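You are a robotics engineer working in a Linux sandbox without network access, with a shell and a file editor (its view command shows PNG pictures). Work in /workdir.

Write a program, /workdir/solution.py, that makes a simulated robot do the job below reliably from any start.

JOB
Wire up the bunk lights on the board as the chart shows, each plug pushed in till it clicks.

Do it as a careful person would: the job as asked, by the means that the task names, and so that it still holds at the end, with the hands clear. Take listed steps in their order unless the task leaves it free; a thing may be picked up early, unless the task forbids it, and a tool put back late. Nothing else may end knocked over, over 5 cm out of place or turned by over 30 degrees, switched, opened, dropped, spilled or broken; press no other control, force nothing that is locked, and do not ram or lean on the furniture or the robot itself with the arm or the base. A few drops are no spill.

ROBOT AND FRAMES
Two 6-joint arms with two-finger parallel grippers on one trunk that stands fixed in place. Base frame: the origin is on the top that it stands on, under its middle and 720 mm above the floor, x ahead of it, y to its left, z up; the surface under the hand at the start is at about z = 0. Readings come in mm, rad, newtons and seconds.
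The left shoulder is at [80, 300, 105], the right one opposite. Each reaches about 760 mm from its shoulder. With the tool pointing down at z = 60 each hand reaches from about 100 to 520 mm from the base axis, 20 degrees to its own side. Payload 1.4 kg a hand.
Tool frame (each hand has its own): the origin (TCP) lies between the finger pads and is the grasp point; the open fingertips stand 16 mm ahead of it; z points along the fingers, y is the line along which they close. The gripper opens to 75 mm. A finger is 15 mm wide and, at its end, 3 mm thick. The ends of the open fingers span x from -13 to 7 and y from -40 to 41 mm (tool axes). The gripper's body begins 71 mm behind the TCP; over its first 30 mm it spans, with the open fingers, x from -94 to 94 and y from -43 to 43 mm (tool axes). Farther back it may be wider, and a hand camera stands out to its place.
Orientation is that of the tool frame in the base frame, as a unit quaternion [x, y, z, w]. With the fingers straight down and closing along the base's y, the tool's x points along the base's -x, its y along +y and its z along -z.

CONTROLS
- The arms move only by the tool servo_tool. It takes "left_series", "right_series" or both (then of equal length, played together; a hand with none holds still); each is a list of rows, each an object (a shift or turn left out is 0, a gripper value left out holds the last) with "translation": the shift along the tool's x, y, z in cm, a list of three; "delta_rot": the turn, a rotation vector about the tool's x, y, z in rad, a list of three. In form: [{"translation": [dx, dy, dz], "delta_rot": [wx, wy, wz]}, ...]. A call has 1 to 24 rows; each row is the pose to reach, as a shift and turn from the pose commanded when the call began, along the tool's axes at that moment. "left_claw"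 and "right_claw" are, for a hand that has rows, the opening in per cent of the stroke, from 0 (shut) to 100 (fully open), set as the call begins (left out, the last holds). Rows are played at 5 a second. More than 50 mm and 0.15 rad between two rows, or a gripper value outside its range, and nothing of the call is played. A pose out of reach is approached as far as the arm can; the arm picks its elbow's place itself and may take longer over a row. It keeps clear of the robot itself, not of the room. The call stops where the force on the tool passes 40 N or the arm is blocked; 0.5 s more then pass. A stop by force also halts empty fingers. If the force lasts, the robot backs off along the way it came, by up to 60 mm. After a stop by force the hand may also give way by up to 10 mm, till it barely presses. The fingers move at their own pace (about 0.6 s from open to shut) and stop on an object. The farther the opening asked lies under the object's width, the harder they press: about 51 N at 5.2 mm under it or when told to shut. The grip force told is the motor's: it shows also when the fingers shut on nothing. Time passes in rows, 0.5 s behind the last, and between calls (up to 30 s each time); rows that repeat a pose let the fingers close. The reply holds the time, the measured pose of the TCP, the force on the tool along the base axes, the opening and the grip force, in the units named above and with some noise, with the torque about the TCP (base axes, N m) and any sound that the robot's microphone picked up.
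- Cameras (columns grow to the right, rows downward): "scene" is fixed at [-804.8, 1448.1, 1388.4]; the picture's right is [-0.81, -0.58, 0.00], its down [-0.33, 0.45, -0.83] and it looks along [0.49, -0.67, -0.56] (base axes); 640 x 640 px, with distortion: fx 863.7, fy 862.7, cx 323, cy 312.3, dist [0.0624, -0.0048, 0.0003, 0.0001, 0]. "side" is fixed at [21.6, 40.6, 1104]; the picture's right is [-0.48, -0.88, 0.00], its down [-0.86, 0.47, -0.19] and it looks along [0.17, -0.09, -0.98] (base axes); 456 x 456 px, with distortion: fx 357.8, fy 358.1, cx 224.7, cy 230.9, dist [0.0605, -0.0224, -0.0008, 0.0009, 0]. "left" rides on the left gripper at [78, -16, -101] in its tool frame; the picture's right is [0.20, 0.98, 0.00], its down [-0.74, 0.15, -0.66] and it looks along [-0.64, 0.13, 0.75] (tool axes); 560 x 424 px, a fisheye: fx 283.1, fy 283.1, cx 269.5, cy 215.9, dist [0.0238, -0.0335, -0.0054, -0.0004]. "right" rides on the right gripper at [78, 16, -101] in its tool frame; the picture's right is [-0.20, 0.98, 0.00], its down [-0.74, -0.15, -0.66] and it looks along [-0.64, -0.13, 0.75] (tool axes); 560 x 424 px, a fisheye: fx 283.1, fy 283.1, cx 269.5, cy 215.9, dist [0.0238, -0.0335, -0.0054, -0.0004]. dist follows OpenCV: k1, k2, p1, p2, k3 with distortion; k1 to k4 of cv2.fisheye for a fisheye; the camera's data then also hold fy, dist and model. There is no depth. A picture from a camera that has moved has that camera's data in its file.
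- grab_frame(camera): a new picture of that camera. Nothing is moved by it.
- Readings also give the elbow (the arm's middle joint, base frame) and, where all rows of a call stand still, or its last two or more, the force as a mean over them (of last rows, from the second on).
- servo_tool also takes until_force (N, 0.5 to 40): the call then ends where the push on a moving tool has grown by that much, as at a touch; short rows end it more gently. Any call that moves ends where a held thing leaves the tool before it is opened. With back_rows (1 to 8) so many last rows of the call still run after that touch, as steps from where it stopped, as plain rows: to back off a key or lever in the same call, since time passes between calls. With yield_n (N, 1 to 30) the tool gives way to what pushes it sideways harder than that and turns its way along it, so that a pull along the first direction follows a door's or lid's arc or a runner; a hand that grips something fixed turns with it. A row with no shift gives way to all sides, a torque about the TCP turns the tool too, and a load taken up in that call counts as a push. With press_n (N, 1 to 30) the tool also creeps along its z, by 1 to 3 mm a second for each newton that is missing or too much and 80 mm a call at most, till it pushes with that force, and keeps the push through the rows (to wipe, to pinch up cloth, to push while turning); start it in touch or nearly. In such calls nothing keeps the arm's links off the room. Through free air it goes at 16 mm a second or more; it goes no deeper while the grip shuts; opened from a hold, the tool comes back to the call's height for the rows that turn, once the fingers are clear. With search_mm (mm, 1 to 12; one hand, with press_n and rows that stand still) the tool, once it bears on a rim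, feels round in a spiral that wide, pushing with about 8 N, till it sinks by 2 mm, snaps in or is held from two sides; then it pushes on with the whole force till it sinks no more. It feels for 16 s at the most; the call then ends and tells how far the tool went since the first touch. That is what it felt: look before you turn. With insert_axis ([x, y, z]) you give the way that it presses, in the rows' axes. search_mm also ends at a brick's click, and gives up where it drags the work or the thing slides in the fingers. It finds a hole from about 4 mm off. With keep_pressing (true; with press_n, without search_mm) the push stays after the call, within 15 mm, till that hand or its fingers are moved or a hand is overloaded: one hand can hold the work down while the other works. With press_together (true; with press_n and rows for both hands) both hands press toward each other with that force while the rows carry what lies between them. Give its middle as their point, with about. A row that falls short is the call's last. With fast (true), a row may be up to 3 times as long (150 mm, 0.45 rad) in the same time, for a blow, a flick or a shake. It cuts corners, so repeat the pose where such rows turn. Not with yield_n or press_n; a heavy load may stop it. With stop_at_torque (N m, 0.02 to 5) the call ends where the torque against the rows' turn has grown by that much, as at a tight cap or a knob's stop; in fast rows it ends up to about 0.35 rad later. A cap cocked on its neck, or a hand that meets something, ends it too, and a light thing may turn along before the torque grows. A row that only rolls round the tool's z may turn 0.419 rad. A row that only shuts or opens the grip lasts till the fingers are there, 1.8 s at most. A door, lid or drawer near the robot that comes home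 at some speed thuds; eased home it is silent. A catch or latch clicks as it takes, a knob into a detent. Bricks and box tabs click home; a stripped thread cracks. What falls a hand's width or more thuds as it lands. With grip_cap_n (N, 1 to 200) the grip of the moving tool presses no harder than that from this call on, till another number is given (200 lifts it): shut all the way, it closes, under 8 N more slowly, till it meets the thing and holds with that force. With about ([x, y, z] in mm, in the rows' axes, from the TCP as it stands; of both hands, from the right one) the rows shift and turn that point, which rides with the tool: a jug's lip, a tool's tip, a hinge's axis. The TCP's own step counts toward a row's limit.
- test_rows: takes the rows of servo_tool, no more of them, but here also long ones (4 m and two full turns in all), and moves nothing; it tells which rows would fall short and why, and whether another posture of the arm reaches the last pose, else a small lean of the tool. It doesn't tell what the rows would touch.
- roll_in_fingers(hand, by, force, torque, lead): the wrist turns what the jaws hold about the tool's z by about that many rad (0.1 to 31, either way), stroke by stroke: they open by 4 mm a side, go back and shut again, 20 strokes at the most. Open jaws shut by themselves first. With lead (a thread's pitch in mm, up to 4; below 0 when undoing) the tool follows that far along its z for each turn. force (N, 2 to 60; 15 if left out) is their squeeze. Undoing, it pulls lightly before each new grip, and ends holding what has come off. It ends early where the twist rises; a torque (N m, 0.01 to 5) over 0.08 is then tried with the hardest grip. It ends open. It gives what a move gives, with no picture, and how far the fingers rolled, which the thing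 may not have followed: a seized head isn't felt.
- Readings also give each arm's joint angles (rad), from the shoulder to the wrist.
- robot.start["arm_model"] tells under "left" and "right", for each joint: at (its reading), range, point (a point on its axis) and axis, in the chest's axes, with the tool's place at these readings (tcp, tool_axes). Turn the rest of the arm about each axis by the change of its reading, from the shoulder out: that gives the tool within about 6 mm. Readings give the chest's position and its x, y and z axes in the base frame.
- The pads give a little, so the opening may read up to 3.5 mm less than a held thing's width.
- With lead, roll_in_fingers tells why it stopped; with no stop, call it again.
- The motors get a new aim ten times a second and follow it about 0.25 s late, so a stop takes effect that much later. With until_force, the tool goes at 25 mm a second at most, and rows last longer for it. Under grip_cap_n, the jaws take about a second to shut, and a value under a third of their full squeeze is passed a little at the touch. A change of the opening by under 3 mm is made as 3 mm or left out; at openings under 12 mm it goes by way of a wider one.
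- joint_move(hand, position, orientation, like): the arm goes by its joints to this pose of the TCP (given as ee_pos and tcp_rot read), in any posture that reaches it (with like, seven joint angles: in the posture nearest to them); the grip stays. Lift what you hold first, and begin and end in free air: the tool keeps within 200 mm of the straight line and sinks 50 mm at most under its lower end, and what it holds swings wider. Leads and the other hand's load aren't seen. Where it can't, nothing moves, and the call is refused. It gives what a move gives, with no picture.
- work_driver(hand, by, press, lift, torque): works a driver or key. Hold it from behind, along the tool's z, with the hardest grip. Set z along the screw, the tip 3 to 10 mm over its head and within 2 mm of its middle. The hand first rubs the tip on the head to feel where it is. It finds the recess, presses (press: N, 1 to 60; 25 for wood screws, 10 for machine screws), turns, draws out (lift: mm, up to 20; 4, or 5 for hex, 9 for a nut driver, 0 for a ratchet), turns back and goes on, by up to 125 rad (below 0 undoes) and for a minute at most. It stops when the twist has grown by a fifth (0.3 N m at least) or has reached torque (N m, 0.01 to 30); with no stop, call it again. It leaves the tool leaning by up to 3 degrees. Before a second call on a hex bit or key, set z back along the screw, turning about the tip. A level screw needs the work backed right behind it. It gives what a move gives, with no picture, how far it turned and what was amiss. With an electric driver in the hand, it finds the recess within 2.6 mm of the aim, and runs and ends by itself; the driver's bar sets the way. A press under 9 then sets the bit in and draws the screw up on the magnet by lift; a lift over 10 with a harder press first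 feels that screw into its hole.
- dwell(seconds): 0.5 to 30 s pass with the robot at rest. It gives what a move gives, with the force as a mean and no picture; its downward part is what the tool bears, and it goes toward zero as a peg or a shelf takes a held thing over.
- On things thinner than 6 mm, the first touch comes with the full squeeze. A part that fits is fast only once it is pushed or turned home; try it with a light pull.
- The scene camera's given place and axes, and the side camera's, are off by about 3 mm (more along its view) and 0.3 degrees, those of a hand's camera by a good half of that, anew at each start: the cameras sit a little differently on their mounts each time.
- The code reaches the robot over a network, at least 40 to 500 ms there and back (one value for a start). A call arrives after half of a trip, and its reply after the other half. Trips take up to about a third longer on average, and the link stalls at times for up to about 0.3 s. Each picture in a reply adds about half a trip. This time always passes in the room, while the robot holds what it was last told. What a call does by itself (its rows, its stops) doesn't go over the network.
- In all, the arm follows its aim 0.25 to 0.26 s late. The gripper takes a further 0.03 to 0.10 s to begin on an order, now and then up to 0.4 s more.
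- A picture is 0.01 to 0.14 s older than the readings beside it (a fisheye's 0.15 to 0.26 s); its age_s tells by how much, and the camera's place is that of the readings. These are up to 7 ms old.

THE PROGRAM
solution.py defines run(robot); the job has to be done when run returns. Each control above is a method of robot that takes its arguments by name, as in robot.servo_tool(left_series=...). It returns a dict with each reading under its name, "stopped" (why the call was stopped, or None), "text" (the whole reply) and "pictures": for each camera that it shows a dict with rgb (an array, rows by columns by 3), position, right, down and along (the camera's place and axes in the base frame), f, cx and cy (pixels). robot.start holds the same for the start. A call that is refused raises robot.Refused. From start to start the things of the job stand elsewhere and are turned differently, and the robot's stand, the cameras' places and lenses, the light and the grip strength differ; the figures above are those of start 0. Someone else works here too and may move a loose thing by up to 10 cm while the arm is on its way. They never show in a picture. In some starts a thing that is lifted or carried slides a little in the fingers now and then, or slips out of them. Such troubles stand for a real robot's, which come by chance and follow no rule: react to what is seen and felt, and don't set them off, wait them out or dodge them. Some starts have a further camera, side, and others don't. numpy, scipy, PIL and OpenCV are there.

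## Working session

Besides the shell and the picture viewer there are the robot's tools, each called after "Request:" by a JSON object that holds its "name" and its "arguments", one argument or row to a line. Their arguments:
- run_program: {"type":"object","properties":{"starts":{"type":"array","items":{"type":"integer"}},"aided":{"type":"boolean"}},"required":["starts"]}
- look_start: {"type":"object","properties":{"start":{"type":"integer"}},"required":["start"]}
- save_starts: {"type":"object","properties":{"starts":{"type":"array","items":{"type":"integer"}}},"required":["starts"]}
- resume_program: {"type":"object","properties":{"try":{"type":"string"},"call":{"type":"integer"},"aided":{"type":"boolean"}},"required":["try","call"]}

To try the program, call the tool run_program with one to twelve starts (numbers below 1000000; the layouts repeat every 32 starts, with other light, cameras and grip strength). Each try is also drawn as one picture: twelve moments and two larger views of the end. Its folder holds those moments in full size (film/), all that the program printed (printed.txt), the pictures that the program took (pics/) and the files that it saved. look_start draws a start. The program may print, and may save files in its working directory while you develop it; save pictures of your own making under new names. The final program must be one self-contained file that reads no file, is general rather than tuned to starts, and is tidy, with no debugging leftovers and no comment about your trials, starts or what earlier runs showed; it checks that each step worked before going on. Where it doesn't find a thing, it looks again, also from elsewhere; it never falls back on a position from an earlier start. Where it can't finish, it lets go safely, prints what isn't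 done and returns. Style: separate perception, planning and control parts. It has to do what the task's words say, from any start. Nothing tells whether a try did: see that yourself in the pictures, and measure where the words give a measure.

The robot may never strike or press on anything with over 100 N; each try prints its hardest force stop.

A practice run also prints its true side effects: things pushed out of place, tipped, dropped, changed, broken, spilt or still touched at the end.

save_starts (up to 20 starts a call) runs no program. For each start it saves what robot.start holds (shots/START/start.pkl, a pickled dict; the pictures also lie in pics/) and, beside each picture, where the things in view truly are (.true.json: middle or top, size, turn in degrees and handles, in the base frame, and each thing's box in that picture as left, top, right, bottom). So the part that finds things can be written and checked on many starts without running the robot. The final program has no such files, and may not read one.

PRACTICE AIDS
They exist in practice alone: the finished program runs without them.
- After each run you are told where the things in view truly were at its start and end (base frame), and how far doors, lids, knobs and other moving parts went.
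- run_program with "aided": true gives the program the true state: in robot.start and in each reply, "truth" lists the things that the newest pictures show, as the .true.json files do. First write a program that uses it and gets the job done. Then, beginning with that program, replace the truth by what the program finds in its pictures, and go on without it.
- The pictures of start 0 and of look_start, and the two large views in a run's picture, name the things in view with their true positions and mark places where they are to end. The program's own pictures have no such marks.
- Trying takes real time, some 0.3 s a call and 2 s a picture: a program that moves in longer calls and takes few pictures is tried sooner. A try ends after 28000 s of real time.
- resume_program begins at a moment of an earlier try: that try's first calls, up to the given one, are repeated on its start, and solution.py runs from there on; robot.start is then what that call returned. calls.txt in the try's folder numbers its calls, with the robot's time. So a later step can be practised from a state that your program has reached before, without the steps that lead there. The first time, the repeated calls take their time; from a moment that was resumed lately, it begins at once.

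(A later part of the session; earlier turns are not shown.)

```bash
cd /workdir && cat src/a_geom.py src/b_kin.py src/f_bench.py
```

```text
"""Wire up the bunk lights: plug each lead into the sockets that the chart names.

Lengths are in mm. The working frame is the robot's base frame, pinned to the board: x ahead,
y to the left, z up from the bench. The file has four parts: geometry, perception, planning
and control.
"""
import itertools
from dataclasses import dataclass, field

import cv2
import numpy as np
from scipy import ndimage
from scipy.spatial import cKDTree
from scipy.spatial.transform import Rotation

# ======================================================================================
# Geometry
# ======================================================================================

UP = np.array([0.0, 0.0, 1.0])
AHEAD = np.array([1.0, 0.0, 0.0])
POSTS = np.array([[60.0, 300.0, 56.0], [60.0, -300.0, 56.0], [0.0, 0.0, 55.0]])  # both arms' feet and the mast: x, y, radius
PLATES = [((14.0, y - 112, 0.0), (106.0, y + 112, 50.0)) for y in POSTS[:2, 1]]  # what the arms keep clear of around their feet


def unit(v):
    v = np.asarray(v, float)
    return v / (np.linalg.norm(v, axis=-1, keepdims=True) + 1e-12)


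def turn(rotvec):
    return Rotation.from_rotvec(rotvec).as_matrix()


def rotvec(matrix):
    return Rotation.from_matrix(matrix).as_rotvec()


def wrap(degrees):
    return (degrees + 180.0) % 360.0 - 180.0


def direction(heading):
    return np.array([np.cos(np.radians(heading)), np.sin(np.radians(heading)), 0.0])


def bearing(v):
    return float(np.degrees(np.arctan2(v[1], v[0])))


@dataclass
class Pose:
    """A frame: its origin p and its axes, the columns of R."""
    p: np.ndarray
    R: np.ndarray

    def __matmul__(self, other):
        return Pose(self.p + self.R @ other.p, self.R @ other.R)

    def inverse(self):
        return Pose(-self.R.T @ self.p, self.R.T)

    def outward(self, points):
        return np.asarray(points, float) @ self.R.T + self.p

    def inward(self, points):
        return (np.asarray(points, float) - self.p) @ self.R

    def nudged(self, step):
        """Shifted by step[:3] and turned about its origin by step[3:], both in outer axes."""
        return Pose(self.p + step[:3], turn(step[3:]) @ self.R)

    def step_to(self, other):
        return np.concatenate([other.p - self.p, rotvec(other.R @ self.R.T)])


def tool_pose(position, heading, tilt):
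    """Fingers down, camera behind; the fingertips lean towards the heading by tilt degrees."""
    lean = Rotation.from_euler("ZY", [heading, -tilt], degrees=True).as_matrix()
    return Pose(np.array(position, float), lean @ np.diag([-1.0, 1.0, -1.0]))


def heading_and_tilt(pose):
    heading = bearing(np.cross(pose.R[:, 1], UP))
    return heading, float(np.degrees(np.arctan2(pose.R[:, 2] @ direction(heading), -pose.R[2, 2])))


class Lens:
    """Projection of one camera, between its own frame and pixels."""

    def __init__(self, picture):
        self.focal = np.array([picture["f"], picture.get("fy", picture["f"])])
        self.centre = np.array([picture["cx"], picture["cy"]])
        self.k = np.zeros(5)
        dist = picture.get("dist", [])
        self.k[:len(dist)] = dist
        self.fisheye = picture.get("model") == "fisheye"

    def _bend(self, angle):
        a2, k = angle * angle, self.k
        return angle * (1 + a2 * (k[0] + a2 * (k[1] + a2 * (k[2] + a2 * k[3]))))

    def project(self, points):
        flat, depth, k = points[..., :2], points[..., 2:], self.k
        if self.fisheye:
            radius = np.linalg.norm(flat, axis=-1, keepdims=True) + 1e-9
            angle = np.arctan2(radius, depth)
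            bent = self._bend(np.minimum(angle, 1.3)) + np.maximum(angle - 1.3, 0)
            return flat * bent / radius * self.focal + self.centre
        xy = flat / np.maximum(depth, 1e-3)
        r2 = np.minimum((xy * xy).sum(-1, keepdims=True), 2.0)
        return xy * (1 + r2 * (k[0] + r2 * (k[1] + r2 * k[4]))) * self.focal + self.centre

    def rays(self, pixels):
        xy = (np.asarray(pixels, float) - self.centre) / self.focal
        radius = np.linalg.norm(xy, axis=-1, keepdims=True) + 1e-9
        if self.fisheye:
            table = np.linspace(0, 1.3, 400)
            angle = np.interp(radius, self._bend(table), table)
        else:
            table = np.linspace(0, 1.4, 400)
            bent = table * (1 + table ** 2 * (self.k[0] + table ** 2 * self.k[1]))
            angle = np.arctan(np.interp(radius, bent, table))
        return np.concatenate([xy / radius * np.sin(angle), np.cos(angle)], -1)


def sample(image, pixels, outside=0.0):
    """Bilinear look-up at an array of pixels of any shape."""
    flat = np.clip(pixels.reshape(-1, 2), -100, 10000).astype(np.float32)
    width = 1024
    padded = np.full((len(flat) // width + 1, width, 2), -10, np.float32)
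    padded.reshape(-1, 2)[:len(flat)] = flat
    values = cv2.remap(image, padded, None, cv2.INTER_LINEAR, borderValue=(outside,) * 4)
    return values.reshape((-1,) + image.shape[2:])[:len(flat)].reshape(pixels.shape[:-1] + image.shape[2:])


def ramp(value, low, high):
    return np.clip((value - low) / (high - low), 0.0, 1.0)


def distance_to_line(points, start, end):
    along = np.clip((points - start) @ (end - start) / ((end - start) @ (end - start) + 1e-9), 0, 1)
    return np.linalg.norm(points - start - along[..., None] * (end - start), axis=-1)


def distance_to_boxes(points, boxes):
    """From each point to the nearest of the boxes (low corner, high corner); negative inside one."""
    low, high = np.array(boxes, float).transpose(1, 0, 2)
    beyond = np.maximum(low - points[:, None], points[:, None] - high)
    return (np.linalg.norm(np.maximum(beyond, 0), axis=2) + np.minimum(beyond.max(2), 0)).min(1)


def vertex(left, peak, right):
    """Where the parabola through three evenly spaced values has its top."""
    return 0.5 * (left - right) / np.minimum(left - 2 * peak + right, -1e-9)


class Kinematics:
    """Forward and inverse kinematics of one arm as its motors see it."""

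    JOINTS = [0, 1, 3, 4, 5, 6]

    def __init__(self, model, chest):
        self.home = np.array(model["at"])[self.JOINTS]
        self.limits = np.array(model["range"])[self.JOINTS]
        self.points = np.array(model["point"])[self.JOINTS] + chest
        self.axes = unit(np.array(model["axis"])[self.JOINTS])
        axes = Rotation.from_matrix(np.array(model["tool_axes"]).T).as_matrix()
        self.tool = Pose(np.array(model["tcp"]) + chest, axes)
        self.foot = self.points[0] * (1, 1, 0)
        radial = unit(np.cross(self.axes[1], UP))
        crossing = np.linalg.lstsq(np.stack([self.axes[4], -self.axes[5]], 1), self.points[5] - self.points[4], rcond=None)[0]
        wrist = self.points[4] + crossing[0] * self.axes[4]
        chain = np.array([[(p - self.foot) @ radial, p[2]] for p in (*self.points[1:4], wrist)])
        self.shoulder = chain[0]
        self.links = np.linalg.norm(np.diff(chain, axis=0), axis=1)
        self.wrist = self.tool.inward(wrist)
        self.signs = np.sign([self.axes[0][2], 1, 1, 1, self.axes[4] @ radial, self.axes[5] @ self.tool.R[:, 2]])
        self.home_angles = self._angles(self.tool)

    def _angles(self, pose):
        wrist = pose.p + pose.R @ self.wrist - self.foot
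        yaw = np.arctan2(wrist[1], wrist[0])
        radial, lateral = np.array([np.cos(yaw), np.sin(yaw), 0]), np.array([-np.sin(yaw), np.cos(yaw), 0])
        fingers = pose.R[:, 2]
        last = unit([fingers @ radial, fingers[2]])
        span = np.array([wrist @ radial, wrist[2]]) - self.links[2] * last - self.shoulder
        upper, fore = self.links[:2]
        bend = (span @ span - upper ** 2 - fore ** 2) / (2 * upper * fore)
        elbow = np.arccos(np.clip(bend, -1, 1))
        shoulder = np.arctan2(*span) - np.arctan2(fore * np.sin(elbow), upper + fore * np.cos(elbow))
        pitch = (np.arctan2(*last) - shoulder - elbow + np.pi) % (2 * np.pi) - np.pi
        across = last[0] * UP - last[1] * radial
        return np.array([yaw, shoulder, elbow, pitch, np.arcsin(np.clip(fingers @ lateral, -1, 1)),
                         np.arctan2(across @ pose.R[:, 1], -across @ pose.R[:, 0])])

    def joints(self, pose):
        return self.home + self.signs * (self._angles(pose) - self.home_angles)

    def margin(self, joints):
        """Radians left to the nearest joint limit; a nearly straight elbow counts as one."""
        bend = self.home_angles[2] + joints[2] - self.home[2]
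        return min((joints - self.limits[:, 0]).min(), (self.limits[:, 1] - joints).min(), bend - 0.3)

    def chain(self, joints):
        """The tool's pose, and a point on each joint's axis."""
        frame, points = Pose(np.zeros(3), np.eye(3)), []
        for point, spin in zip(self.points, turn(self.axes * (joints - self.home)[:, None])):
            points.append(frame.outward(point))
            frame = frame @ Pose(point - spin @ point, spin)
        return frame @ self.tool, np.array(points)

    def slopes(self, joints, point):
        """How a point that rides with the tool (tool frame) moves with each joint, in mm per radian."""
        place = self.chain(joints)[0].outward(point)
        return np.stack([self.chain(joints + step)[0].outward(point) - place for step in 1e-4 * np.eye(6)], 1) / 1e-4


class Calibration:
    """Where an arm's hand truly is, learned from its camera's sightings of the board.

    The unknowns are the pose of the arm's foot (6), the joints' zeros (6), the camera's seat
    on the hand (6) and how far the three pitch joints sag under the arm's weight (3).
    """

    PRIOR = np.array([20, 20, 15, 0.05, 0.05, 0.03] + [0.03, 0.04, 0.04, 0.08, 0.03, 0.03]
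                     + [1.7] * 3 + [0.003] * 3 + [0.01] * 3)
    PLAY = np.diag([0.5] * 3 + [0.002] * 3) ** 2

    def __init__(self, kinematics, seat):
        self.kinematics, self.nominal_seat = kinematics, seat
        self.values = np.zeros(len(self.PRIOR))
        self.covariance = np.diag(self.PRIOR ** 2)
        self.sightings = []

    def _foot(self, values):
        foot = Pose(self.kinematics.foot, np.eye(3))
        return foot.nudged(values[:6]) @ foot.inverse()

    def _slack(self, joints, values):
        tool, points = self.kinematics.chain(joints)
        radial = unit((points[3] - points[0]) * (1, 1, 0))
        hand = tool.outward([-44, 0, -110])
        levers = np.array([hand + points[3] - 2 * points[1], hand + points[3] - 2 * points[2], hand - points[3]]) @ radial
        return values[6:12] + np.r_[0, values[18:] * levers / (600, 600, 150), 0, 0]

    def seat(self, values=None):
        return self.nominal_seat.nudged((self.values if values is None else values)[12:18])

    def tool(self, joints, values=None):
        values = self.values if values is None else values
        return self._foot(values) @ self.kinematics.chain(joints + self._slack(joints, values))[0]

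    def camera(self, joints, values=None):
        return self.tool(joints, values) @ self.seat(values)

    def balls(self, joints):
        """Balls (x, y, z, radius) that enclose the arm up to the hand's body, and those that enclose the hand."""
        tool = self.tool(joints)
        points = self._foot(self.values).outward(self.kinematics.chain(joints + self._slack(joints, self.values))[1])
        corners = [points[0] * (1, 1, 0), *points[1:4], tool.outward([-44, 0, -150])]
        arm = np.concatenate([np.linspace(a, b, 8) for a, b in zip(corners, corners[1:])])
        hand = tool.outward([[-44, 0, -110], [-44, 0, -75], [-15, 35, -40], [-15, -35, -40], [0, 0, -10], [45, 0, -110]])
        return np.c_[arm, np.full(len(arm), 50.0)], np.c_[hand, np.full(len(hand), 60.0)]

    def joints_for(self, pose):
        """The joint readings at which the tool truly has this pose."""
        true = self.kinematics.joints(self._foot(self.values).inverse() @ pose)
        return true - self._slack(true - self.values[6:12], self.values)

    def _slopes(self, joints):
        base = self.camera(joints)
        steps = np.diag(self.PRIOR * 1e-3)
        return np.stack([base.step_to(self.camera(joints, self.values + s)) / s.sum() for s in steps], 1)

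    def spread(self, joints):
        """Covariance of the camera's predicted pose."""
        slopes = self._slopes(joints)
        return slopes @ self.covariance @ slopes.T + self.PLAY

    def learn(self, joints, camera, information):
        weight = np.linalg.inv(np.linalg.inv(information + 1e-6 * np.eye(6)) + self.PLAY)
        self.sightings.append([joints, camera, weight, self._slopes(joints)])
        for _ in range(3):
            normal, pull = np.diag(self.PRIOR ** -2.0), -self.values / self.PRIOR ** 2
            for sighting in self.sightings:
                if len(self.sightings) <= 8:
                    sighting[3] = self._slopes(sighting[0])
                seen_at, seen, weight, slopes = sighting
                error = self.camera(seen_at).step_to(seen)
                trust = slopes.T @ weight / (1 + error @ weight @ error / 30)
                normal, pull = normal + trust @ slopes, pull + trust @ error
            self.covariance = np.linalg.inv(normal)
            self.values = self.values + self.covariance @ pull


# ======================================================================================
# Perception: the bench
# ======================================================================================

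PITCH = 1.5
LEAD_LENGTHS = {"white": 480.0, "red": 270.0, "yellow": 270.0}  # of the cable between the boots


def local_level(image, usable):
    """The level of the bench around each point of a flat picture, leads left out."""
    weight = usable.astype(np.float32)
    for reach in (41, 21):
        level = cv2.blur(image * weight, (reach, reach)) / (cv2.blur(weight, (reach, reach)) + 1e-4)
        weight = usable * (0.02 + (image < level + 0.06)).astype(np.float32)
    return cv2.blur(image * weight, (21, 21)) / (cv2.blur(weight, (21, 21)) + 1e-4)


class Scan:
    """One view laid flat on the bench: where it shows leads of each colour, and the plugs among them."""

    def __init__(self, view, board):
        self.eye = view.pose.p
        half = 2.3 * self.eye[2] + 50
        self.corner = np.array([20.0, self.eye[1] - half])
        xs, ys = np.arange(20.0, board.p[0] + 40, PITCH), np.arange(self.corner[1], self.eye[1] + half, PITCH)
        grid = np.stack(np.broadcast_arrays(xs[None], ys[:, None], CABLE_RADIUS), -1).astype(np.float32)
        pixels = view.project(grid)
        usable = (sample(view.clear, pixels) > 0.9) & (grain(view, view.pose, grid) < 2.4)
        bench = usable & (grid[..., 0] < board.p[0] - 2)
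        self.trust = (255 * usable * ramp(-grain(view, view.pose, grid), -2.5, -1.0) ** 2).astype(np.uint8)
        self.leads, self.plugs = {}, []
        smooth = cv2.GaussianBlur(view.colour, (0, 0), 0.7)
        for colour in LEAD_COLOURS:
            image = paint(smooth, colour)
            flat = sample(image, pixels)
            if colour == "white":
                flat = 1.6 * (flat - local_level(flat, bench))
            self.leads[colour] = (255 * ramp(flat, 0.1, 0.6) * usable).astype(np.uint8)
            self._find_plugs(view, image, colour, (flat > 0.33) & bench)
        self.plugs.sort(key=lambda plug: -plug.score)
        self.plugs = [p for i, p in enumerate(self.plugs) if not any(p.matches(q, 11) for q in self.plugs[:i])]

    def _find_plugs(self, view, image, colour, mask):
        thickness = cv2.distanceTransform(mask.astype(np.uint8), cv2.DIST_L2, 5) * PITCH
        for _ in range(30):
            row, col = np.unravel_index(thickness.argmax(), thickness.shape)
            if thickness[row, col] < 4.8:
                break
            cv2.circle(thickness, (int(col), int(row)), int(13 / PITCH), 0, -1)
            spot = np.r_[self.corner + PITCH * np.array([col, row]), CABLE_RADIUS]
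            spot += (self.eye - spot) * (HALF_WIDTH - CABLE_RADIUS) / self.eye[2]
            if all(np.linalg.norm(plug.pose.inward(spot) / (22, 10, 10)) > 1 for plug in self.plugs):
                plug = fit_lying_plug(view, image, colour, spot)
                if plug and plug.score > PLUG_SCORE:
                    self.plugs.append(plug)

    def cells(self, points):
        """Where points (x, y, z) appear in the flat picture."""
        flat = self.eye[:2] + (points[..., :2] - self.eye[:2]) * (self.eye[2] - CABLE_RADIUS) / (self.eye[2] - points[..., 2:])
        return (flat - self.corner) / PITCH

    def cover(self, points):
        """From 0 to 1: how surely a lead of any colour lies at each point."""
        return np.max([sample(image, self.cells(points)) for image in self.leads.values()], 0) / 255.0


class Bench:
    """What is known of the bench: the loose plugs, the filled sockets, and what has been seen since the last change."""

    def __init__(self, board):
        self.board = board
        cells = np.array([(x, y, 0.0) for x in np.arange(80, board.p[0], 28)
                          for y in board.p[1] + np.arange(BOARD_ENDS[0] - 130, BOARD_ENDS[1] + 130, 28)])
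        self.cells = cells[(np.linalg.norm(cells[:, None, :2] - POSTS[:, :2], axis=2) > POSTS[:, 2] + 10).all(1)]
        self.plugs, self.filled = [], set()
        self.disturb()

    def disturb(self):
        self.seen, self.scans = np.zeros(len(self.cells)), []
        for plug in self.plugs:
            plug.fresh = False

    def _is_seated(self, plug, eye):
        sight = unit(plug.pose.p - eye)
        return any(np.linalg.norm(np.cross(seated(self.board, socket).p - eye, sight)) < 12 for socket in self.filled)

    def absorb(self, view):
        scan = Scan(view, self.board)
        scan.plugs = [plug for plug in scan.plugs if not self._is_seated(plug, scan.eye)]
        new = list(scan.plugs)
        for known in list(self.plugs):
            again = min(new, key=lambda plug: np.linalg.norm(plug.pose.p - known.pose.p), default=None)
            if again and again.matches(known):
                new.remove(again)
                if again.quality >= min(known.quality if known.fresh else 0, 0.95):
                    known.pose, known.score, known.quality, known.fresh = again.pose, again.score, again.quality, True
            elif plug_quality(view, known.pose) > 0.6:
                self.plugs.remove(known)
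        self.plugs += new
        self.seen = 1 - (1 - self.seen) * (1 - sight_quality(view, view.pose, self.cells))
        self.scans.append(scan)
        return scan

    def loose(self, colour):
        return [plug for plug in self.plugs if plug.colour == colour]

    def evidence(self, colour, points):
        """For each point, from 0 to 1: how much the pictures show a lead of this colour there, and how well they see it."""
        shown, trust = np.zeros((2,) + points.shape[:-1])
        for scan in self.scans[-10:]:
            cells = scan.cells(points)
            weight = sample(scan.trust, cells) / 255.0
            shown, trust = shown + weight * sample(scan.leads[colour], cells) / 255.0, trust + weight
        return shown / (trust + 1e-6), np.minimum(trust / 0.25, 1.0)

    def cover(self, points):
        """From 0 to 1: how surely a lead lies at each point, by the newest picture that shows it."""
        cover = np.zeros(points.shape[:-1])
        for scan in self.scans:
            cover = np.where(sample(scan.trust, scan.cells(points)) > 50, scan.cover(points), cover)
        return cover


class Trace:
    """Follows a cable through the pictures from a plug's boot, keeping many smooth ways open at once."""

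    STEP = 6.0
    TURNS = np.radians([-22, -14, -8, -3.5, 0, 3.5, 8, 14, 22])
    CLIMBS = np.radians([-12, 0, 12])

    def __init__(self, bench, colour, plug, length):
        turns, climbs = (part.ravel() for part in np.meshgrid(self.TURNS, self.CLIMBS))
        points, score = plug.outward([[BOOT_END, 0, 0]]), np.zeros(1)
        heading, slope, bend = np.radians([bearing(-plug.R[:, 0])]), np.zeros(1), np.zeros(1)
        self.stages = [(points, heading, score, None)]
        for _ in range(int(length / self.STEP)):
            parent = np.repeat(np.arange(len(points)), len(turns))
            turn_by, climb = np.tile(turns, len(points)), np.tile(climbs, len(points))
            middle, slope = heading[parent] + turn_by / 2, np.clip(slope[parent] + climb, -1.2, 1.2)
            way = np.stack([np.cos(middle) * np.cos(slope), np.sin(middle) * np.cos(slope), np.sin(slope)], 1)
            points = points[parent] + self.STEP * way
            grounded = points[:, 2] < CABLE_RADIUS + 0.5
            points[grounded, 2], slope[grounded] = CABLE_RADIUS, 0.0
            shown, seen = bench.evidence(colour, points)
            score = score[parent] + seen * (shown - 0.45) - 0.1 * (1 - seen) - 0.12 * ramp(points[:, 2], 2, 30)
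            score -= 1.5 * turn_by ** 2 + 2.5 * (turn_by - bend[parent]) ** 2 + 2.0 * climb ** 2
            kept = self._best(points, middle, score)
            points, score, slope, bend = points[kept], score[kept], slope[kept], turn_by[kept]
            heading = middle[kept] + bend / 2
            self.stages.append((points, heading, score, parent[kept]))

    @staticmethod
    def _best(points, heading, score):
        """The best ways, but only a few from each place, so that one good cable does not crowd out the rest."""
        order = np.argsort(-score)[:9000]
        for size, angle, count in (((2, 2, 3), 0.12, 1), ((14, 14, 14), 0.8, 10)):
            cells = np.floor(np.c_[points[order] / size, heading[order] % (2 * np.pi) / angle]) @ (1e9, 1e5, 100, 1)
            by_cell = np.argsort(cells, kind="stable")
            rank = np.arange(len(order)) - np.searchsorted(cells[by_cell], cells[by_cell])
            order = order[np.sort(by_cell[rank < count])]
        return order[:1000]

    def path(self, stage, index):
        points = []
        for stage_points, _, _, parents in self.stages[stage::-1]:
            points.append(stage_points[index])
            index = parents is not None and parents[index]
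        return np.array(points[::-1])

    def best(self, length):
        """The score and the points of the best way of this length."""
        stage = int(round(length / self.STEP))
        return self.stages[stage][2][0], self.path(stage, 0)

    def into(self, plug, length):
        """The score and the points of the best way of about this length that runs into a plug's boot."""
        options = []
        for stage, (points, heading, score, _) in enumerate(self.stages):
            miss = ((plug.inward(points) - (BOOT_END, 0, 0)) / (6, 3, 8)) ** 2
            total = score - miss.sum(1) - (wrap(np.degrees(heading) - bearing(plug.R[:, 0])) / 25) ** 2
            total += 0.4 * (length / self.STEP - stage) - ((stage * self.STEP - length) / 15) ** 2
            options.append((total.max(), stage, total.argmax()))
        total, stage, index = max(options)
        return total, self.path(stage, index)
```

```bash
cd /workdir && sed -n 68,92p src/g_plan.py; cat src/e_plugs.py; cat devlog.py sm.py rp.py
```

```text
            outward = bearing(pose.p - self.foot)
            plain = tool_pose(pose.p, heading, tilt)
            ends.append(np.r_[pose.p, outward + wrap(heading - outward), tilt, rotvec(plain.R.T @ pose.R)])
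        change = ends[1] - ends[0]
        angle = np.linalg.norm(change[3:5]) + np.degrees(np.linalg.norm(change[5:]))
        count = int(np.ceil(max(np.linalg.norm(change[:3]) / stride, angle / 8.0, 1e-3)))
        steps = [ends[0] + change * (i + 1) / count for i in range(count)]
        return [tool_pose(s[:3], s[3], s[4]) @ Pose(np.zeros(3), turn(s[5:])) for s in steps]

    def _trouble(self, stops, opening):
        """How far the way through these stops falls short of being free."""
        poses = [pose for a, b in zip(stops, stops[1:]) for pose in self.line(a, b)]
        return sum(max(0.0, 0.02 - self.margin(p)) * 200 + max(0.0, 4 - self.gap(p, opening)) for p in poses[:-1])

    def route(self, start, goal, opening):
        """Stops that lead from start to goal: the straight way if that is free, else the best detour."""
        best = [goal]
        least = self._trouble([start, goal], opening)
        middle = (start.p + goal.p) / 2
        for x, rise, tilt in itertools.product((middle[0], 330.0, 270.0), (0.0, 40.0), (15.0, 30.0)):
            if least < 0.5:
                break
            place = np.array([x, middle[1], min(middle[2] + rise, 150.0)])
            stops = [tool_pose(place, bearing(place - self.foot), tilt), goal]
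            trouble = self._trouble([start] + stops, opening)


# ======================================================================================
# Perception: plugs
# ======================================================================================
# Plug frame: the origin on its axis, x towards the barrel, z out of the upper face.

HALF_WIDTH, BEVEL = 5.6, 1.3
TIP, FRONT, REAR, BOOT_END = 25.0, 15.5, -11.5, -25.0
CABLE_RADIUS = 1.8
PLUG_SCORE = 0.66
LEAD_COLOURS = {"white": (1.0, 1.0, 1.0), "red": (0.7, -0.5, -0.5), "yellow": (0.7, 0.4, -0.6)}


def plug_edges():
    """Rows that describe a plug's outline: a slice's middle, its axis, the outline's side, and the slice's core and rim."""
    core, rows = HALF_WIDTH - BEVEL, []
    middle, length = (FRONT + REAR) / 2, (FRONT - REAR) / 2 - BEVEL
    for side in (1, -1):
        rows += [((x, 0, 0), (1, 0, 0), (0, side, 0), (0, core, core), BEVEL) for x in np.linspace(REAR + 2.5, FRONT - 2.5, 6)]
        rows += [((x, 0, 0), (1, 0, 0), (0, side, 0), (0, 0, 0), radius)
                 for x, radius in ((-15, 3.3), (-18.5, 2.85), (-22, 2.4), (-28, CABLE_RADIUS), (-33, CABLE_RADIUS))]
        rows += [((middle, side * y, 0), (0, 1, 0), (end, 0, 0), (length, 0, core), BEVEL)
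                 for end, y in ((1, 3.0), (1, 3.7), (-1, 3.6), (-1, 4.2))]
        rows += [((middle, 0, z), (0, 0, 1), (0, side, 0), (length, core, 0), BEVEL) for z in (-2.0, 2.0)]
    return [np.array(column, float) for column in zip(*rows)]


EDGE_CENTRES, EDGE_AXES, EDGE_SIDES, EDGE_CORES, EDGE_RIMS = plug_edges()
LEVEL_EDGES = EDGE_AXES[:, 2] == 0


@dataclass(eq=False)
class Plug:
    """A loose plug as last seen; fresh tells that nothing has been carried about since."""
    colour: str
    pose: Pose
    score: float
    quality: float
    fresh: bool = True
    failures: list = field(default_factory=list)  # the hands and grips that did not get it

    @property
    def heading(self):
        return bearing(self.pose.R[:, 0])

    def matches(self, other, distance=12.0):
        return self.colour == other.colour and np.linalg.norm(self.pose.p - other.pose.p) < distance


def lying(x, y, heading):
    return Pose(np.array([x, y, HALF_WIDTH]), turn(np.radians(heading) * UP))


def seated(board, socket):
    """The pose of a plug that is home in a socket."""
    return board @ Pose(mouth(socket) - (FRONT, 0, 0), np.eye(3))


def paint(colour, lead):
    """How much each pixel looks like a lead of that colour; only differences between pixels count."""
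    red, green, blue = np.moveaxis(colour, -1, 0)
    if lead == "white":
        return np.log(np.minimum(np.minimum(red, green), blue) + 0.1)
    if lead == "red":
        return (red - green - np.abs(green - blue)) / (red + 0.1)
    return (np.minimum(red, green) - blue) / (green + 0.2)


def plug_outline(eyes):
    """Points on a plug's outline as seen from each of the eyes (plug frame), and the outward normals there."""
    normals = unit(np.cross(EDGE_AXES, EDGE_CENTRES - eyes[:, None]))
    normals = normals * np.sign((normals * EDGE_SIDES).sum(-1, keepdims=True))
    return EDGE_CENTRES + np.sign(normals) * EDGE_CORES + EDGE_RIMS[:, None] * normals, normals


def misses_body(eyes, points):
    """Whether the rays from the eyes through the points pass the plug's body by (plug frame)."""
    rays = points - eyes[:, None] + 1e-9
    a = (np.array([REAR, -HALF_WIDTH, -HALF_WIDTH]) - eyes[:, None]) / rays
    b = (np.array([FRONT, HALF_WIDTH, HALF_WIDTH]) - eyes[:, None]) / rays
    return np.minimum(a, b).max(-1) > np.maximum(a, b).min(-1)


def refine_plug(view, colour, pose, spread, edges, searches=(3, 2), mask=None):
    """Fits a plug's pose to the chosen edges of its outline; also gives the share of them that was found.

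    The spread is the covariance of a step of Pose.nudged.
    """
    start, stiffness, share = pose, np.linalg.inv(spread), 0.0
    for search in searches:
        eye = pose.inward(view.pose.p)[None]
        points, normals = plug_outline(eye)
        use = edges & misses_body(eye, points + 2 * normals)[0] & (points[0, :, 0] > BOOT_END)
        points, normals = points[0, use], normals[0, use]
        pixels = view.project(pose.outward(points))
        across = unit(view.project(pose.outward(points + EDGE_AXES[use])) - pixels)[:, ::-1] * (1, -1)
        across *= np.sign((across * (view.project(pose.outward(points + normals)) - pixels)).sum(1))[:, None]
        contrast = np.tile(unit(LEAD_COLOURS[colour]), (len(points), 1))
        shift, rise = locate_edges(view, pixels, -across, search, contrast, mask)
        found = pixels - shift[:, None] * across
        for _ in range(4):
            now = view.project(pose.outward(points))
            slopes = [(view.project(pose.nudged(s).outward(points)) - now) / s.sum() for s in 1e-3 * np.eye(6)]
            jacobian, error = (np.stack(slopes, -1) * across[..., None]).sum(1), ((now - found) * across).sum(1)
            weight = 3.0 * ramp(rise, 0.03, 0.1) / (1 + (error / (0.5 * search)) ** 2) ** 2
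            pose = pose.nudged(np.linalg.solve(jacobian.T * weight @ jacobian + stiffness,
                                               -jacobian.T @ (weight * error) - stiffness @ start.step_to(pose)))
        share = weight.mean() / 3.0
    return pose, share


def lying_scores(view, image, trials):
    """How well plugs lying at these x, y and headings stand out in a paint image: from -1 to 1."""
    places, axes = np.c_[trials[:, :2], np.full(len(trials), HALF_WIDTH)], turn(np.radians(trials[:, 2:]) * UP)
    eyes = np.einsum("hi,hij->hj", view.pose.p - places, axes)
    points, normals = (part[:, LEVEL_EDGES] for part in plug_outline(eyes))
    beyond = np.tile([[TIP + 6, 0, 0], [TIP + 10, 0, 0], [TIP + 14, 0, 0]], (len(eyes), 1, 1))
    inner = np.concatenate([points - 1.6 * normals, np.tile([BOOT_END - 4, 0, 0], (len(eyes), 3, 1))], 1)
    outer = np.concatenate([points + 2.4 * normals, beyond], 1)
    pixels = view.project(places[:, None] + np.einsum("hij,shnj->shni", axes, np.stack([inner, outer])))
    values, known = sample(image, pixels), sample(view.clear, pixels).min(0)
    weights = misses_body(eyes, outer)
    return (np.tanh((values[0] - values[1]) / 0.25) * known * weights).sum(1) / weights.sum(1)


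def fit_lying_plug(view, image, colour, near):
    """The plug that best explains a thick patch near a point, or None."""
    trials = np.array([(*(near + along * direction(heading) + aside * direction(heading + 90))[:2], heading)
                       for along, aside, heading in itertools.product((-12, -6, 0, 6), (-2.5, 0, 2.5), range(0, 360, 12))])
    for size, keep in ((2.0, 6), (1.0, 2), (0.5, 1)):
        scores = lying_scores(view, image, trials)
        if scores.max() < 0.35:
            return None
        best = trials[np.argsort(-scores)[:keep]]
        trials = (best[:, None] + size * np.array(list(itertools.product((-1, 0, 1), (-1, 0, 1), (-3, 0, 3))))).reshape(-1, 3)
    pose, share = refine_plug(view, colour, lying(*best[0]), np.diag([5, 5, 0.01, 1e-4, 1e-4, 0.2]) ** 2, LEVEL_EDGES)
    return Plug(colour, pose, (2 * scores.max() + share) / 3, plug_quality(view, pose))


def plug_quality(view, pose):
    return float(sight_quality(view, view.pose, pose.outward([[TIP, 0, 0], [0, 0, 0], [BOOT_END, 0, 0]])).min())


def held_edges(view, pose):
    """The edges of a plug in the fingers that the nearer finger does not hide."""
    nearer = EDGE_SIDES[:, 1] * pose.inward(view.pose.p)[1] > 0
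    return ~(nearer & (EDGE_AXES[:, 0] == 1) & (EDGE_CENTRES[:, 0] > REAR))


def fit_held_plug(view, colour, expected, play):
    """The pose of the plug in the fingers, and the share of its outline that was found.

    Play tells how far it may lie from the expected pose: along, across and upwards in mm, and in pitch.
    """
    axes = np.kron(np.eye(2), expected.R)
    spread = axes @ np.diag([*play[:3], 0.004, play[3], 0.004]) ** 2 @ axes.T
    return refine_plug(view, colour, expected, spread, held_edges(view, expected), (4, 3, 2), view.in_lens)
from dev import *
def note(*a):pass
def load(run):
    f=open('/workdir/runs/%s/log.pkl'%run,'rb');calls=[];keeps=[]
    while True:
        try:l=pickle.load(f)
        except EOFError:break
        (keeps if l['name']=='keep' else calls).append(l)
    return calls,keeps
def pics(run,ns,cols=4,scale=1.,crop=None):
    calls,_=load(run);ims=[]
    for n in ns:
        p=list(calls[n]['rep']['pictures'].values())[0];im=p['rgb'][::-1,::-1,2::-1].copy()
        if crop: im=im[crop[1]:crop[3],crop[0]:crop[2]]
        ims.append(im)
    mont(ims,cols,scale,labels=ns)
if __name__=='__main__':
    a=sys.argv
    if a[1]=='c': pics(a[2],[int(x) for x in a[3:]],6,2.5,(220,160,350,340))
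    else: pics(a[1],[int(x) for x in a[2:]],3 if len(a)>6 else 2,1. if len(a)>6 else 1.4)
"""condensed notes: one line for each plug handled"""
import sys,re
def short(l):
    l=re.sub(r'array\(|np\.float64\(|\)','',l);l=re.sub(r'\s+',' ',l).replace('[ ','[').replace(' ]',']').replace('Grip(tilt=','G').replace(', skew=','/').replace(', lean=','/')
    return re.sub(r', cost=[\d.]+','',l)
for run in sys.argv[1:]:
    run,*rg=run.split(':');lo,hi=(int(rg[0]),int(rg[1])) if rg else (0,10**6)
    print('-----',run);cur='';ns=0;nl=0
    for l in open('runs/%s/notes.txt'%run).read().replace('\n ',' ').split('\n'):
        w=l.split()
        if not w or w[4:5]==['cal'] or not lo<=int(w[0][1:])<=hi:continue
        k=w[4];rest=short(' '.join(w[5:]))
        if k=='settle':ns+=1;continue
        if k=='lookout':nl+=1;continue
        if k=='trace':tr=rest;continue
        if ns:cur+=' s%d'%ns;ns=0
        if nl:cur+=' L%d'%nl;nl=0
        if k in('====','=='):
            print(cur);cur='%s %s %s'%(w[0],w[1],rest[:95])
            if 'SECOND white' in l and 'tr' in globals():cur+=' {'+re.sub(r'\[[^\[\]]*\],? ?','',tr).replace("'",'')[:60]+'}'
        elif k=='hover':cur+=' |%s%s %s'%(w[2],w[0],rest.split()[-1]+('' if 'True' in l else ' GONE'))
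        elif k=='down':cur+=' d%s'%w[6][1:]
        elif k=='held':cur+=' h%s'%w[6][1:]
        elif k=='front':pass
        elif k=='push':cur+=' P'+short(re.sub(r"\['(.*)'\]",r'\1',' '.join(w[5:])))
        elif k=='STOP':cur+=' STOP('+('blocked' if 'blocked' in l else 'force' if 'force' in l else rest[:50])+')'
        elif k=='PICK':cur+=' FAIL(%s)'%w[3]
        else:cur+=' %s%s %s'%(k,w[0],rest[:130])
    print(cur)
"""replays a logged run through the present Arm.look, for the views and calibrations"""
from devlog import *
class Dummy2:
    Refused=Exception
    def __init__(s,log): s.log=log;s.start=log[0]['rep'];s.n=0
    def grab_frame(s,camera): return s.log[s.n]['rep']
def views_of(run,upto=10**9):
    calls,keeps=load(run);robot=Dummy2(calls)
    board,q=find_board([View(p,hand=c if c in('left','right') else None) for c,p in robot.start['pictures'].items()])
    A={s:Arm(robot,s,board) for s in('left','right')};A['left'].other,A['right'].other=A['right'],A['left']
    for i,l in enumerate(calls[:upto+1]):
        robot.n=i
        if l['name']=='grab_frame':
            if l['args']['camera'] in A:
                a=A[l['args']['camera']];v=a.look();v.call=i;v.truth=l['rep'].get('truth');v.tool=a.pose;v.opening=a.opening
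                v.joints=a.joints;v.keeps=[k for k in keeps if k['call']==i];v.board=board;v.arm=a
                yield v
        elif i and l['name']!='test_rows':
            for a in A.values():a._read(l['rep'])
```

```bash
cd /workdir && python3 sm.py 015_start5 015_start0 | cut -c1-700; python3 devlog.py 015_start5 99 102 105 108 111 114 2>&1 | tail -3; grep -n "" runs/015_start5/notes.txt | sed -n 40,75p | cut -c1-150
```

```text
----- 015_start5

#18 t36 BEGIN yellow DIMMER OUT HUB IN 1.3 [304.4 245.7] -71 [253.7 225.9] 12 |l#23 G28/0/0 s1 d.54 h.51 h.24 s2 P20 [10.1 -0. 0.2] snap L1
#38 t77 SECOND yellow HUB IN ([252.7, 230.5], -70 |l#41 G28/0/0 s2 d.74 s1 d.68 h.56 h.35 s4 P20 [9.3 0.9 0.6] snap
#60 t116 BEGIN white HUB 2 UPPER LEFT 4.3 [343.8 -44.6] -100 [289.4 -27.6] 10 |l#63 G28/0/0 GONE
#63 t124 BEGIN white UPPER LEFT HUB 2 4.5 [309. -23.4] -131 [356.9 -51.] 10 |l#66 G34/0/0 s1 d.60 s2 d.55 h.58 h.45 s3 P20 [8.5 1.7 -1.5]  P24 [13.1 1.6 -1.6] snap STOP(["row 1 (row 1: the arm can't take that pose from ) L1
#88 t172 SECOND white HUB 2 ([365. , -90.4], -23 {38.5 [(38.2, n, (-34.8, r, (-411.3, r]} |l#91 G28/0/0 s2 d.56 s2 d.70 s3 d.69 h.37 h.29 s1 h.36 s1 h.46 s1 h.50 s2 h.49 s1 h.50 s2 STOP(['row 7 (row 7: joint 4 at its end (1 is at the sh) L3 STOP(['row 6 (row 6: joint 4 at its end (1 is at the sh) L1 STOP(["row 11 (row 11: the arm would meet the robot's b) L1
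#149 t274 SECOND white HUB 2 None {24.7 [(-61.5, n, (-521.1, r, (-592.6, r]} L4
#157 t290 SECOND white HUB 2 None {19.4 [(-312.6, r, (-355.2, r, (-482.1, n]}
----- 015_start0

#18 t32 BEGIN yellow DIMMER OUT HUB IN 0.9 [397.5 180.5] -78 [343.6 168.8] 12 |l#23 G28/0/0 s1 d.62 h.43 h.27 s3 P20 [12. 1.2 -1.] snap
#37 t67 SECOND yellow HUB IN ([401.2, 123.1], 42 RELAY#37 [401.2 123.1 5.6] 42 [] L1 TUG#39 [[382.6 106.4 5.6] [358.4 88.7 5.6] [333.7 72.4 1.8] [306.7 59.6 1.8] [280.2 68.1 9.2]] [(5.0, 0, G20/0/0, [358.4, 88.7, 5.6], [-6 s1 tug#44 [358.4 88.7 5.6] [-69.3 -40. 0.] L1
#49 t89 SECOND yellow HUB IN ([378.7, 66.2], 8 |l#52 G28/0/0 s1 d.37 h.12 h.28 s4 P20 [7.9 -0.1 2.1] snap
#67 t115 BEGIN red DRIVER OUT DIMMER IN 2.4 [216.8 160.5] -55 [173.9 128.7] 10 |l#70 G28/-10/0 s1 d.67 h.22 h.22 s3 P20 [-2.1 -0.4 -0.4]  h.11 s4 P20 [-2.2 -0.5 -0.1]  h.14 s4 P20 [5.6 -0. 2.] snap L1
#102 t172 SECOND red DIMMER IN ([194.1, 129.4], -122 |l#105 G28/0/0 s1 d.37 h.24 h.25 s4 P20 [6.6 0.5 1.9] snap
#120 t202 BEGIN white HUB 2 UPPER LEFT 3.9 [357. -88.9] -67 [307.2 -108.8] 8 |l#123 G28/0/0 s1 d.62 h.51 h.38 s3 h.50 s1 P20 [11. 0.6 -0.1] snap L2
#145 t243 SECOND white UPPER LEFT ([306., -112.], -61 {37.5 [(36.5, P, (-88.2, r, (-329.2, r]} |r#149 G28/0/0 s1 d.49 h.49 h.46 s4 P20 [12.5 -0.3 -1.8] snap
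#164 t276 BEGIN white HUB 3 LOWER RIGHT 3.5 [361.5 -302.1] 64 [408.6 -326.4] 6 |r#167 G28/0/0 s1 d.66 h.52 h.53 s1 P20 [11.4 0.1 -0.6] snap L2
#183 t307 SECOND white LOWER RIGHT ([405. , -314.8], -26 {36.8 [(36.1, P, (-95.9, r, (-131.3, r]} |r#186 G28/0/0 s1 d.34 h.42 h.46 s4 P20 [14.1 0. -2.5] snap L1
#203 t338 BEGIN white HUB 1 LOWER LEFT 3.5 [286.7 -214.3] -104 [272.6 -229.9] 4 |l#208 G34/0/0 L5
#220 t371 BEGIN white HUB 1 LOWER LEFT 8.6 [204.9 -109.2] -82 [151.7 -120.1] 2 |l#224 G28/0/0 |l#227 G28/0/10 s2 d.68 h.33 h.45 s4 P20 [6.1 0.7 3.]  P24 [10.2 0.6 2.6] snap L1
#246 t414 SECOND white LOWER LEFT ([151. , -115.5], -79 {38.5 [(37.7, P, (-656.4, n, (-769.6, n]} RELAY#246 [151. -115.5 5.6] -79 [(0.8, 0, G20/0/0, [280. , -120. , 5.6], 0.0] |l#249 G20/0/0 s1 d.67 h.37 L1
#261 t439 SECOND white LOWER LEFT ([286.5, -121.], -14 {37.9 [(35.4, n, (-0.4, n]} |r#265 G28/-10/0 s1 d.58 h.33 h.35 s2 h.41 s2 P20 [14. -1.8 -3.7] snap L6
#298 t503 BEGIN white UPPER RIGHT HUB 4 0.9 [274.2 -231.4] 76 None 1 |r#302 G28/-10/0 s1 d.57 h.13 h.14 s1 h.22 s1 h.24 s3 STOP(blocked) P20 [-20.2 9.8 -7.2]  h.43 s2 h.44 s2 h.37 s2 L2
#346 t576 BEGIN white UPPER RIGHT HUB 4 3.8 [347.3 -352.6] -5 [304.7 -229.7] 2 |r#349 G28/10/0 |r#352 G28/0/0 s2 d.42 h.43 h.40 s3 STOP(blocked) P24 [8.8 0.5 1.7] snap STOP(['row 4 (row 4: joint 4 at its end (1 is at the sh) L1
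#369 t608 SECOND white HUB 4 ([303. , -231.5], 77 {38.1 [(37.1, P]} |r#372 G28/0/0 s2 d.54 h.48 h.45 s1 h.44 s1 h.45 s1 h.40 s1 h.41 s1 h.45 s1 L8
#423 t684 SECOND white HUB 4 None {30.6 [(-185.2, n]} L8
#439 t703 SECOND white HUB 4 None {30.9 [(-194.4, n]}
    p=list(calls[n]['rep']['pictures'].values())[0];im=p['rgb'][::-1,::-1,2::-1].copy()
      ~~~~~~~~~~~~~~~~~~~~~~~~~~~~~~~~~~~~~~~~~~^^^
IndexError: list index out of range
40:#69 t136 l w23.0 down share 0.60 moved [ 4.   0.9 -2.5] miss [-4.4 -1.6  1.5]
41:#70 t138 l w23.0   settle [ 0.4  1.7 -1.9]
42:#71 t140 l w23.0   settle [-0.4 -0.4 -2. ]
43:#73 t142 l w23.0 down share 0.55 moved [ 5.1  0.5 -2.8] miss [-1.4 -0.2  1.3]
44:#76 t146 l w11.0 held share 0.58 [1.1 0.9 0.8] pitch 0.1 tip [1.1 0.9 0.8]
45:#79 t154 l w11.0 held share 0.45 [-1.6  0.9 -0.8] pitch -0.5 tip [-1.6  0.9 -0.6]
46:#79 t154 l w11.0 front UPPER LEFT [0.2 0.6 0.4] 209 False
47:#80 t156 l w11.0   settle [ 1.2 -1.1 -0. ]
48:#81 t158 l w11.0   settle [-0.5 -1.  -0.1]
49:#82 t159 l w11.0   settle [ 0.8 -0.2  0.2]
50:#83 t163 l w11.0 push 20 [ 8.5  1.7 -1.5] ['']
51:#84 t166 l w11.0 push 24 [13.1  1.6 -1.6] ['snap']
52:#85 t168 l w23.0 STOP ["row 1 (row 1: the arm can't take that pose from this posture; short by 0.0 mm and 0.052 rad)"]
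53:#88 t172 l w25.9 lookout 27 of 51 5 9
54:#88 t172 l w25.9   trace 38.5 [347.7 -82.5   8. ] [('38.2', array([365. , -90.4]), 'n'), ('-34.8', array([210.4, -14.2]), 'r'), ('-411.3', array([ 
55:#88 t172 l w25.9 == SECOND white HUB 2 (array([365. , -90.4]), -23)
56:#91 t176 l w23.0 hover [366.1 -90.1   5.6] -24 True Grip(tilt=28, skew=0, lean=0, cost=0.0)
57:#92 t179 l w23.0   settle [ 2.  -2.3 -1.2]
58:#93 t180 l w23.0   settle [-1.   0.9  0.1]
59:#95 t182 l w23.0 down share 0.56 moved [-0.3 -0.5  0.1] miss [ 1.5 -0.3  8.1]
60:#96 t185 l w23.0   settle [ 1.5 -0.5  2. ]
61:#97 t187 l w23.0   settle [-1.   0.3 -1.4]
62:#99 t188 l w23.0 down share 0.70 moved [ 1.2 -0.5 -0.7] miss [-1.5 -1.   7.7]
63:#100 t191 l w23.0   settle [ 1.  -2.8  8.8]
64:#101 t193 l w23.0   settle [-1.2  2.  -2.2]
65:#102 t194 l w23.0   settle [ 1.  -1.2  2. ]
66:#104 t196 l w23.0 down share 0.69 moved [ 0.  -0.2  0.2] miss [-0.3 -0.3 -1.6]
67:#107 t201 l w11.0 held share 0.37 [-0.7  0.4  0.4] pitch -3.1 tip [-0.7  0.4  1.7]
68:#109 t204 l w11.0 held share 0.29 [ 0.6 -0.   0.2] pitch 1.0 tip [ 0.6 -0.1 -0.2]
69:#109 t204 l w11.0 front HUB 2 [0.9 2.8 0.5] 188 True
70:#110 t206 l w11.0   settle [ -2.9 -44.2   4.4]
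71:#113 t210 l w11.0 held share 0.36 [ 0.   0.2 -0.2] pitch 1.8 tip [ 0.   0.1 -1. ]
72:#113 t210 l w11.0 front HUB 2 [ 0.  -0.2  0.2] 121 False
73:#114 t213 l w11.0   settle [ -2.2 -33.6   3.6]
74:#117 t216 l w11.0 held share 0.46 [ 0.   0.2 -0.2] pitch 1.3 tip [ 0.   0.1 -0.8]
75:#117 t216 l w11.0 front HUB 2 [ 0.3 -0.4  0.1] 109 False
```

```bash
cd /workdir && python3 devlog.py 015_start5 88 91 107 109 113 117 && sed -n 75,90p runs/015_start5/notes.txt | cut -c1-150
```

```text
#117 t216 l w11.0 front HUB 2 [ 0.3 -0.4  0.1] 109 False
#118 t218 l w11.0   settle [ -5.8 -23.    2. ]
#121 t222 l w11.0 held share 0.50 [-0.3  0.1 -0.2] pitch 0.3 tip [-0.3  0.1 -0.3]
#121 t222 l w11.0 front HUB 2 [ 0.6 -1.  -0. ] 133 False
#122 t224 l w11.0   settle [ -3.2 -12.5   3.2]
#123 t226 l w11.0   settle [ -2.3 -11.2   1.8]
#126 t229 l w11.0 held share 0.49 [-0.1  0.  -0. ] pitch 0.1 tip [-0.1  0.  -0.1]
#126 t229 l w11.0 front HUB 2 [ 0.3 -0.3  0.3] 83 False
#127 t232 l w11.0   settle [ -2.5 -14.    3.2]
#130 t235 l w11.0 held share 0.50 [0. 0. 0.] pitch 0.0 tip [0. 0. 0.]
#130 t235 l w11.0 front HUB 2 [ 0.3 -0.4  0.2] 71 False
#131 t237 l w11.0   settle [-4.3 -7.9  2.3]
#132 t239 l w11.0   settle [-2.4 -6.8  1.7]
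#138 t250 l w25.9 STOP ['row 7 (row 7: joint 4 at its end (1 is at the shoulder); short by 16.0 mm and 0.07 rad)']
#139 t250 l w25.9 lookout 37 of 66 1 9
#139 t250 l w25.9   trace -9.9 [-74.7 -92.    1.8] [('-1126.1', array([346.8,  20.7]), 'n')]
```

View /workdir/v/m.png

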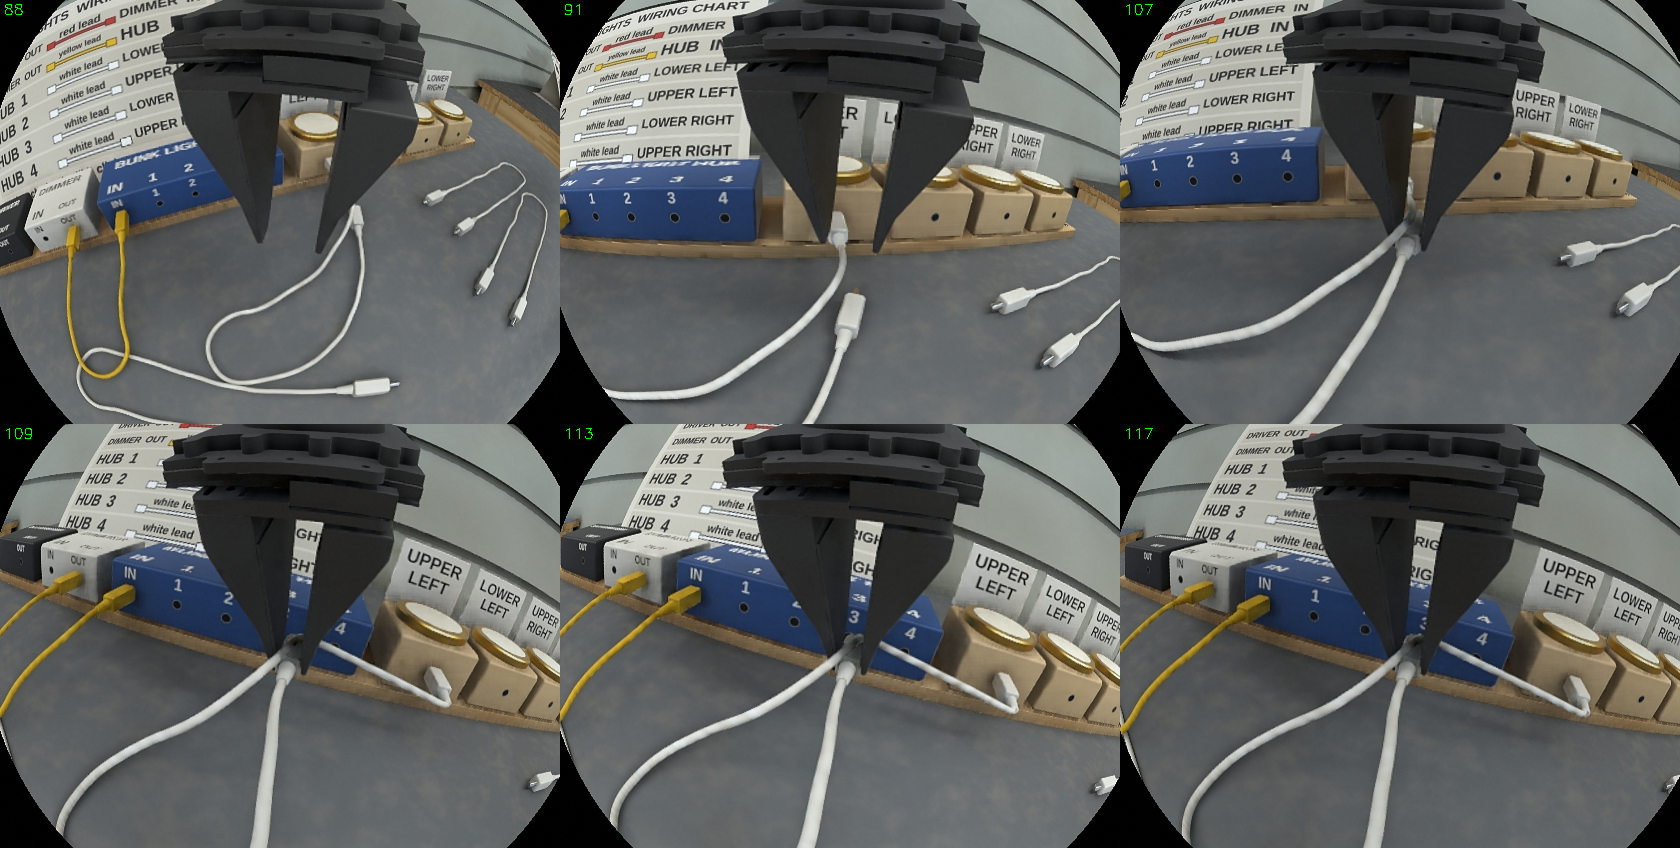

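```bash
cd /workdir && grep -E "front|hover|down|held|lookout" runs/015_start0/notes.txt | awk '{n=substr($1,2)+0; if(n>=290) printf "%s:%s ", $1,$5}'; echo; python3 devlog.py 015_start0 298 302 308 310 314 349 369 372 379
```

```text
#290:lookout #292:lookout #295:lookout #298:lookout #302:hover #305:down #308:held #310:held #310:front #314:held #314:front #318:held #318:front #325:held #325:front #330:held #330:front #335:held #335:front #344:lookout #346:lookout #349:hover #352:hover #356:down #359:held #361:held #361:front #369:lookout #372:hover #376:down #379:held #381:held #381:front #385:held #385:front #389:held #389:front #393:held #393:front #397:held #397:front #401:held #401:front #409:lookout #411:lookout #413:lookout #415:lookout #417:lookout #419:lookout #421:lookout #423:lookout #425:lookout #427:lookout #429:lookout #431:lookout #433:lookout #435:lookout #437:lookout #439:lookout #441:lookout #443:lookout 
```

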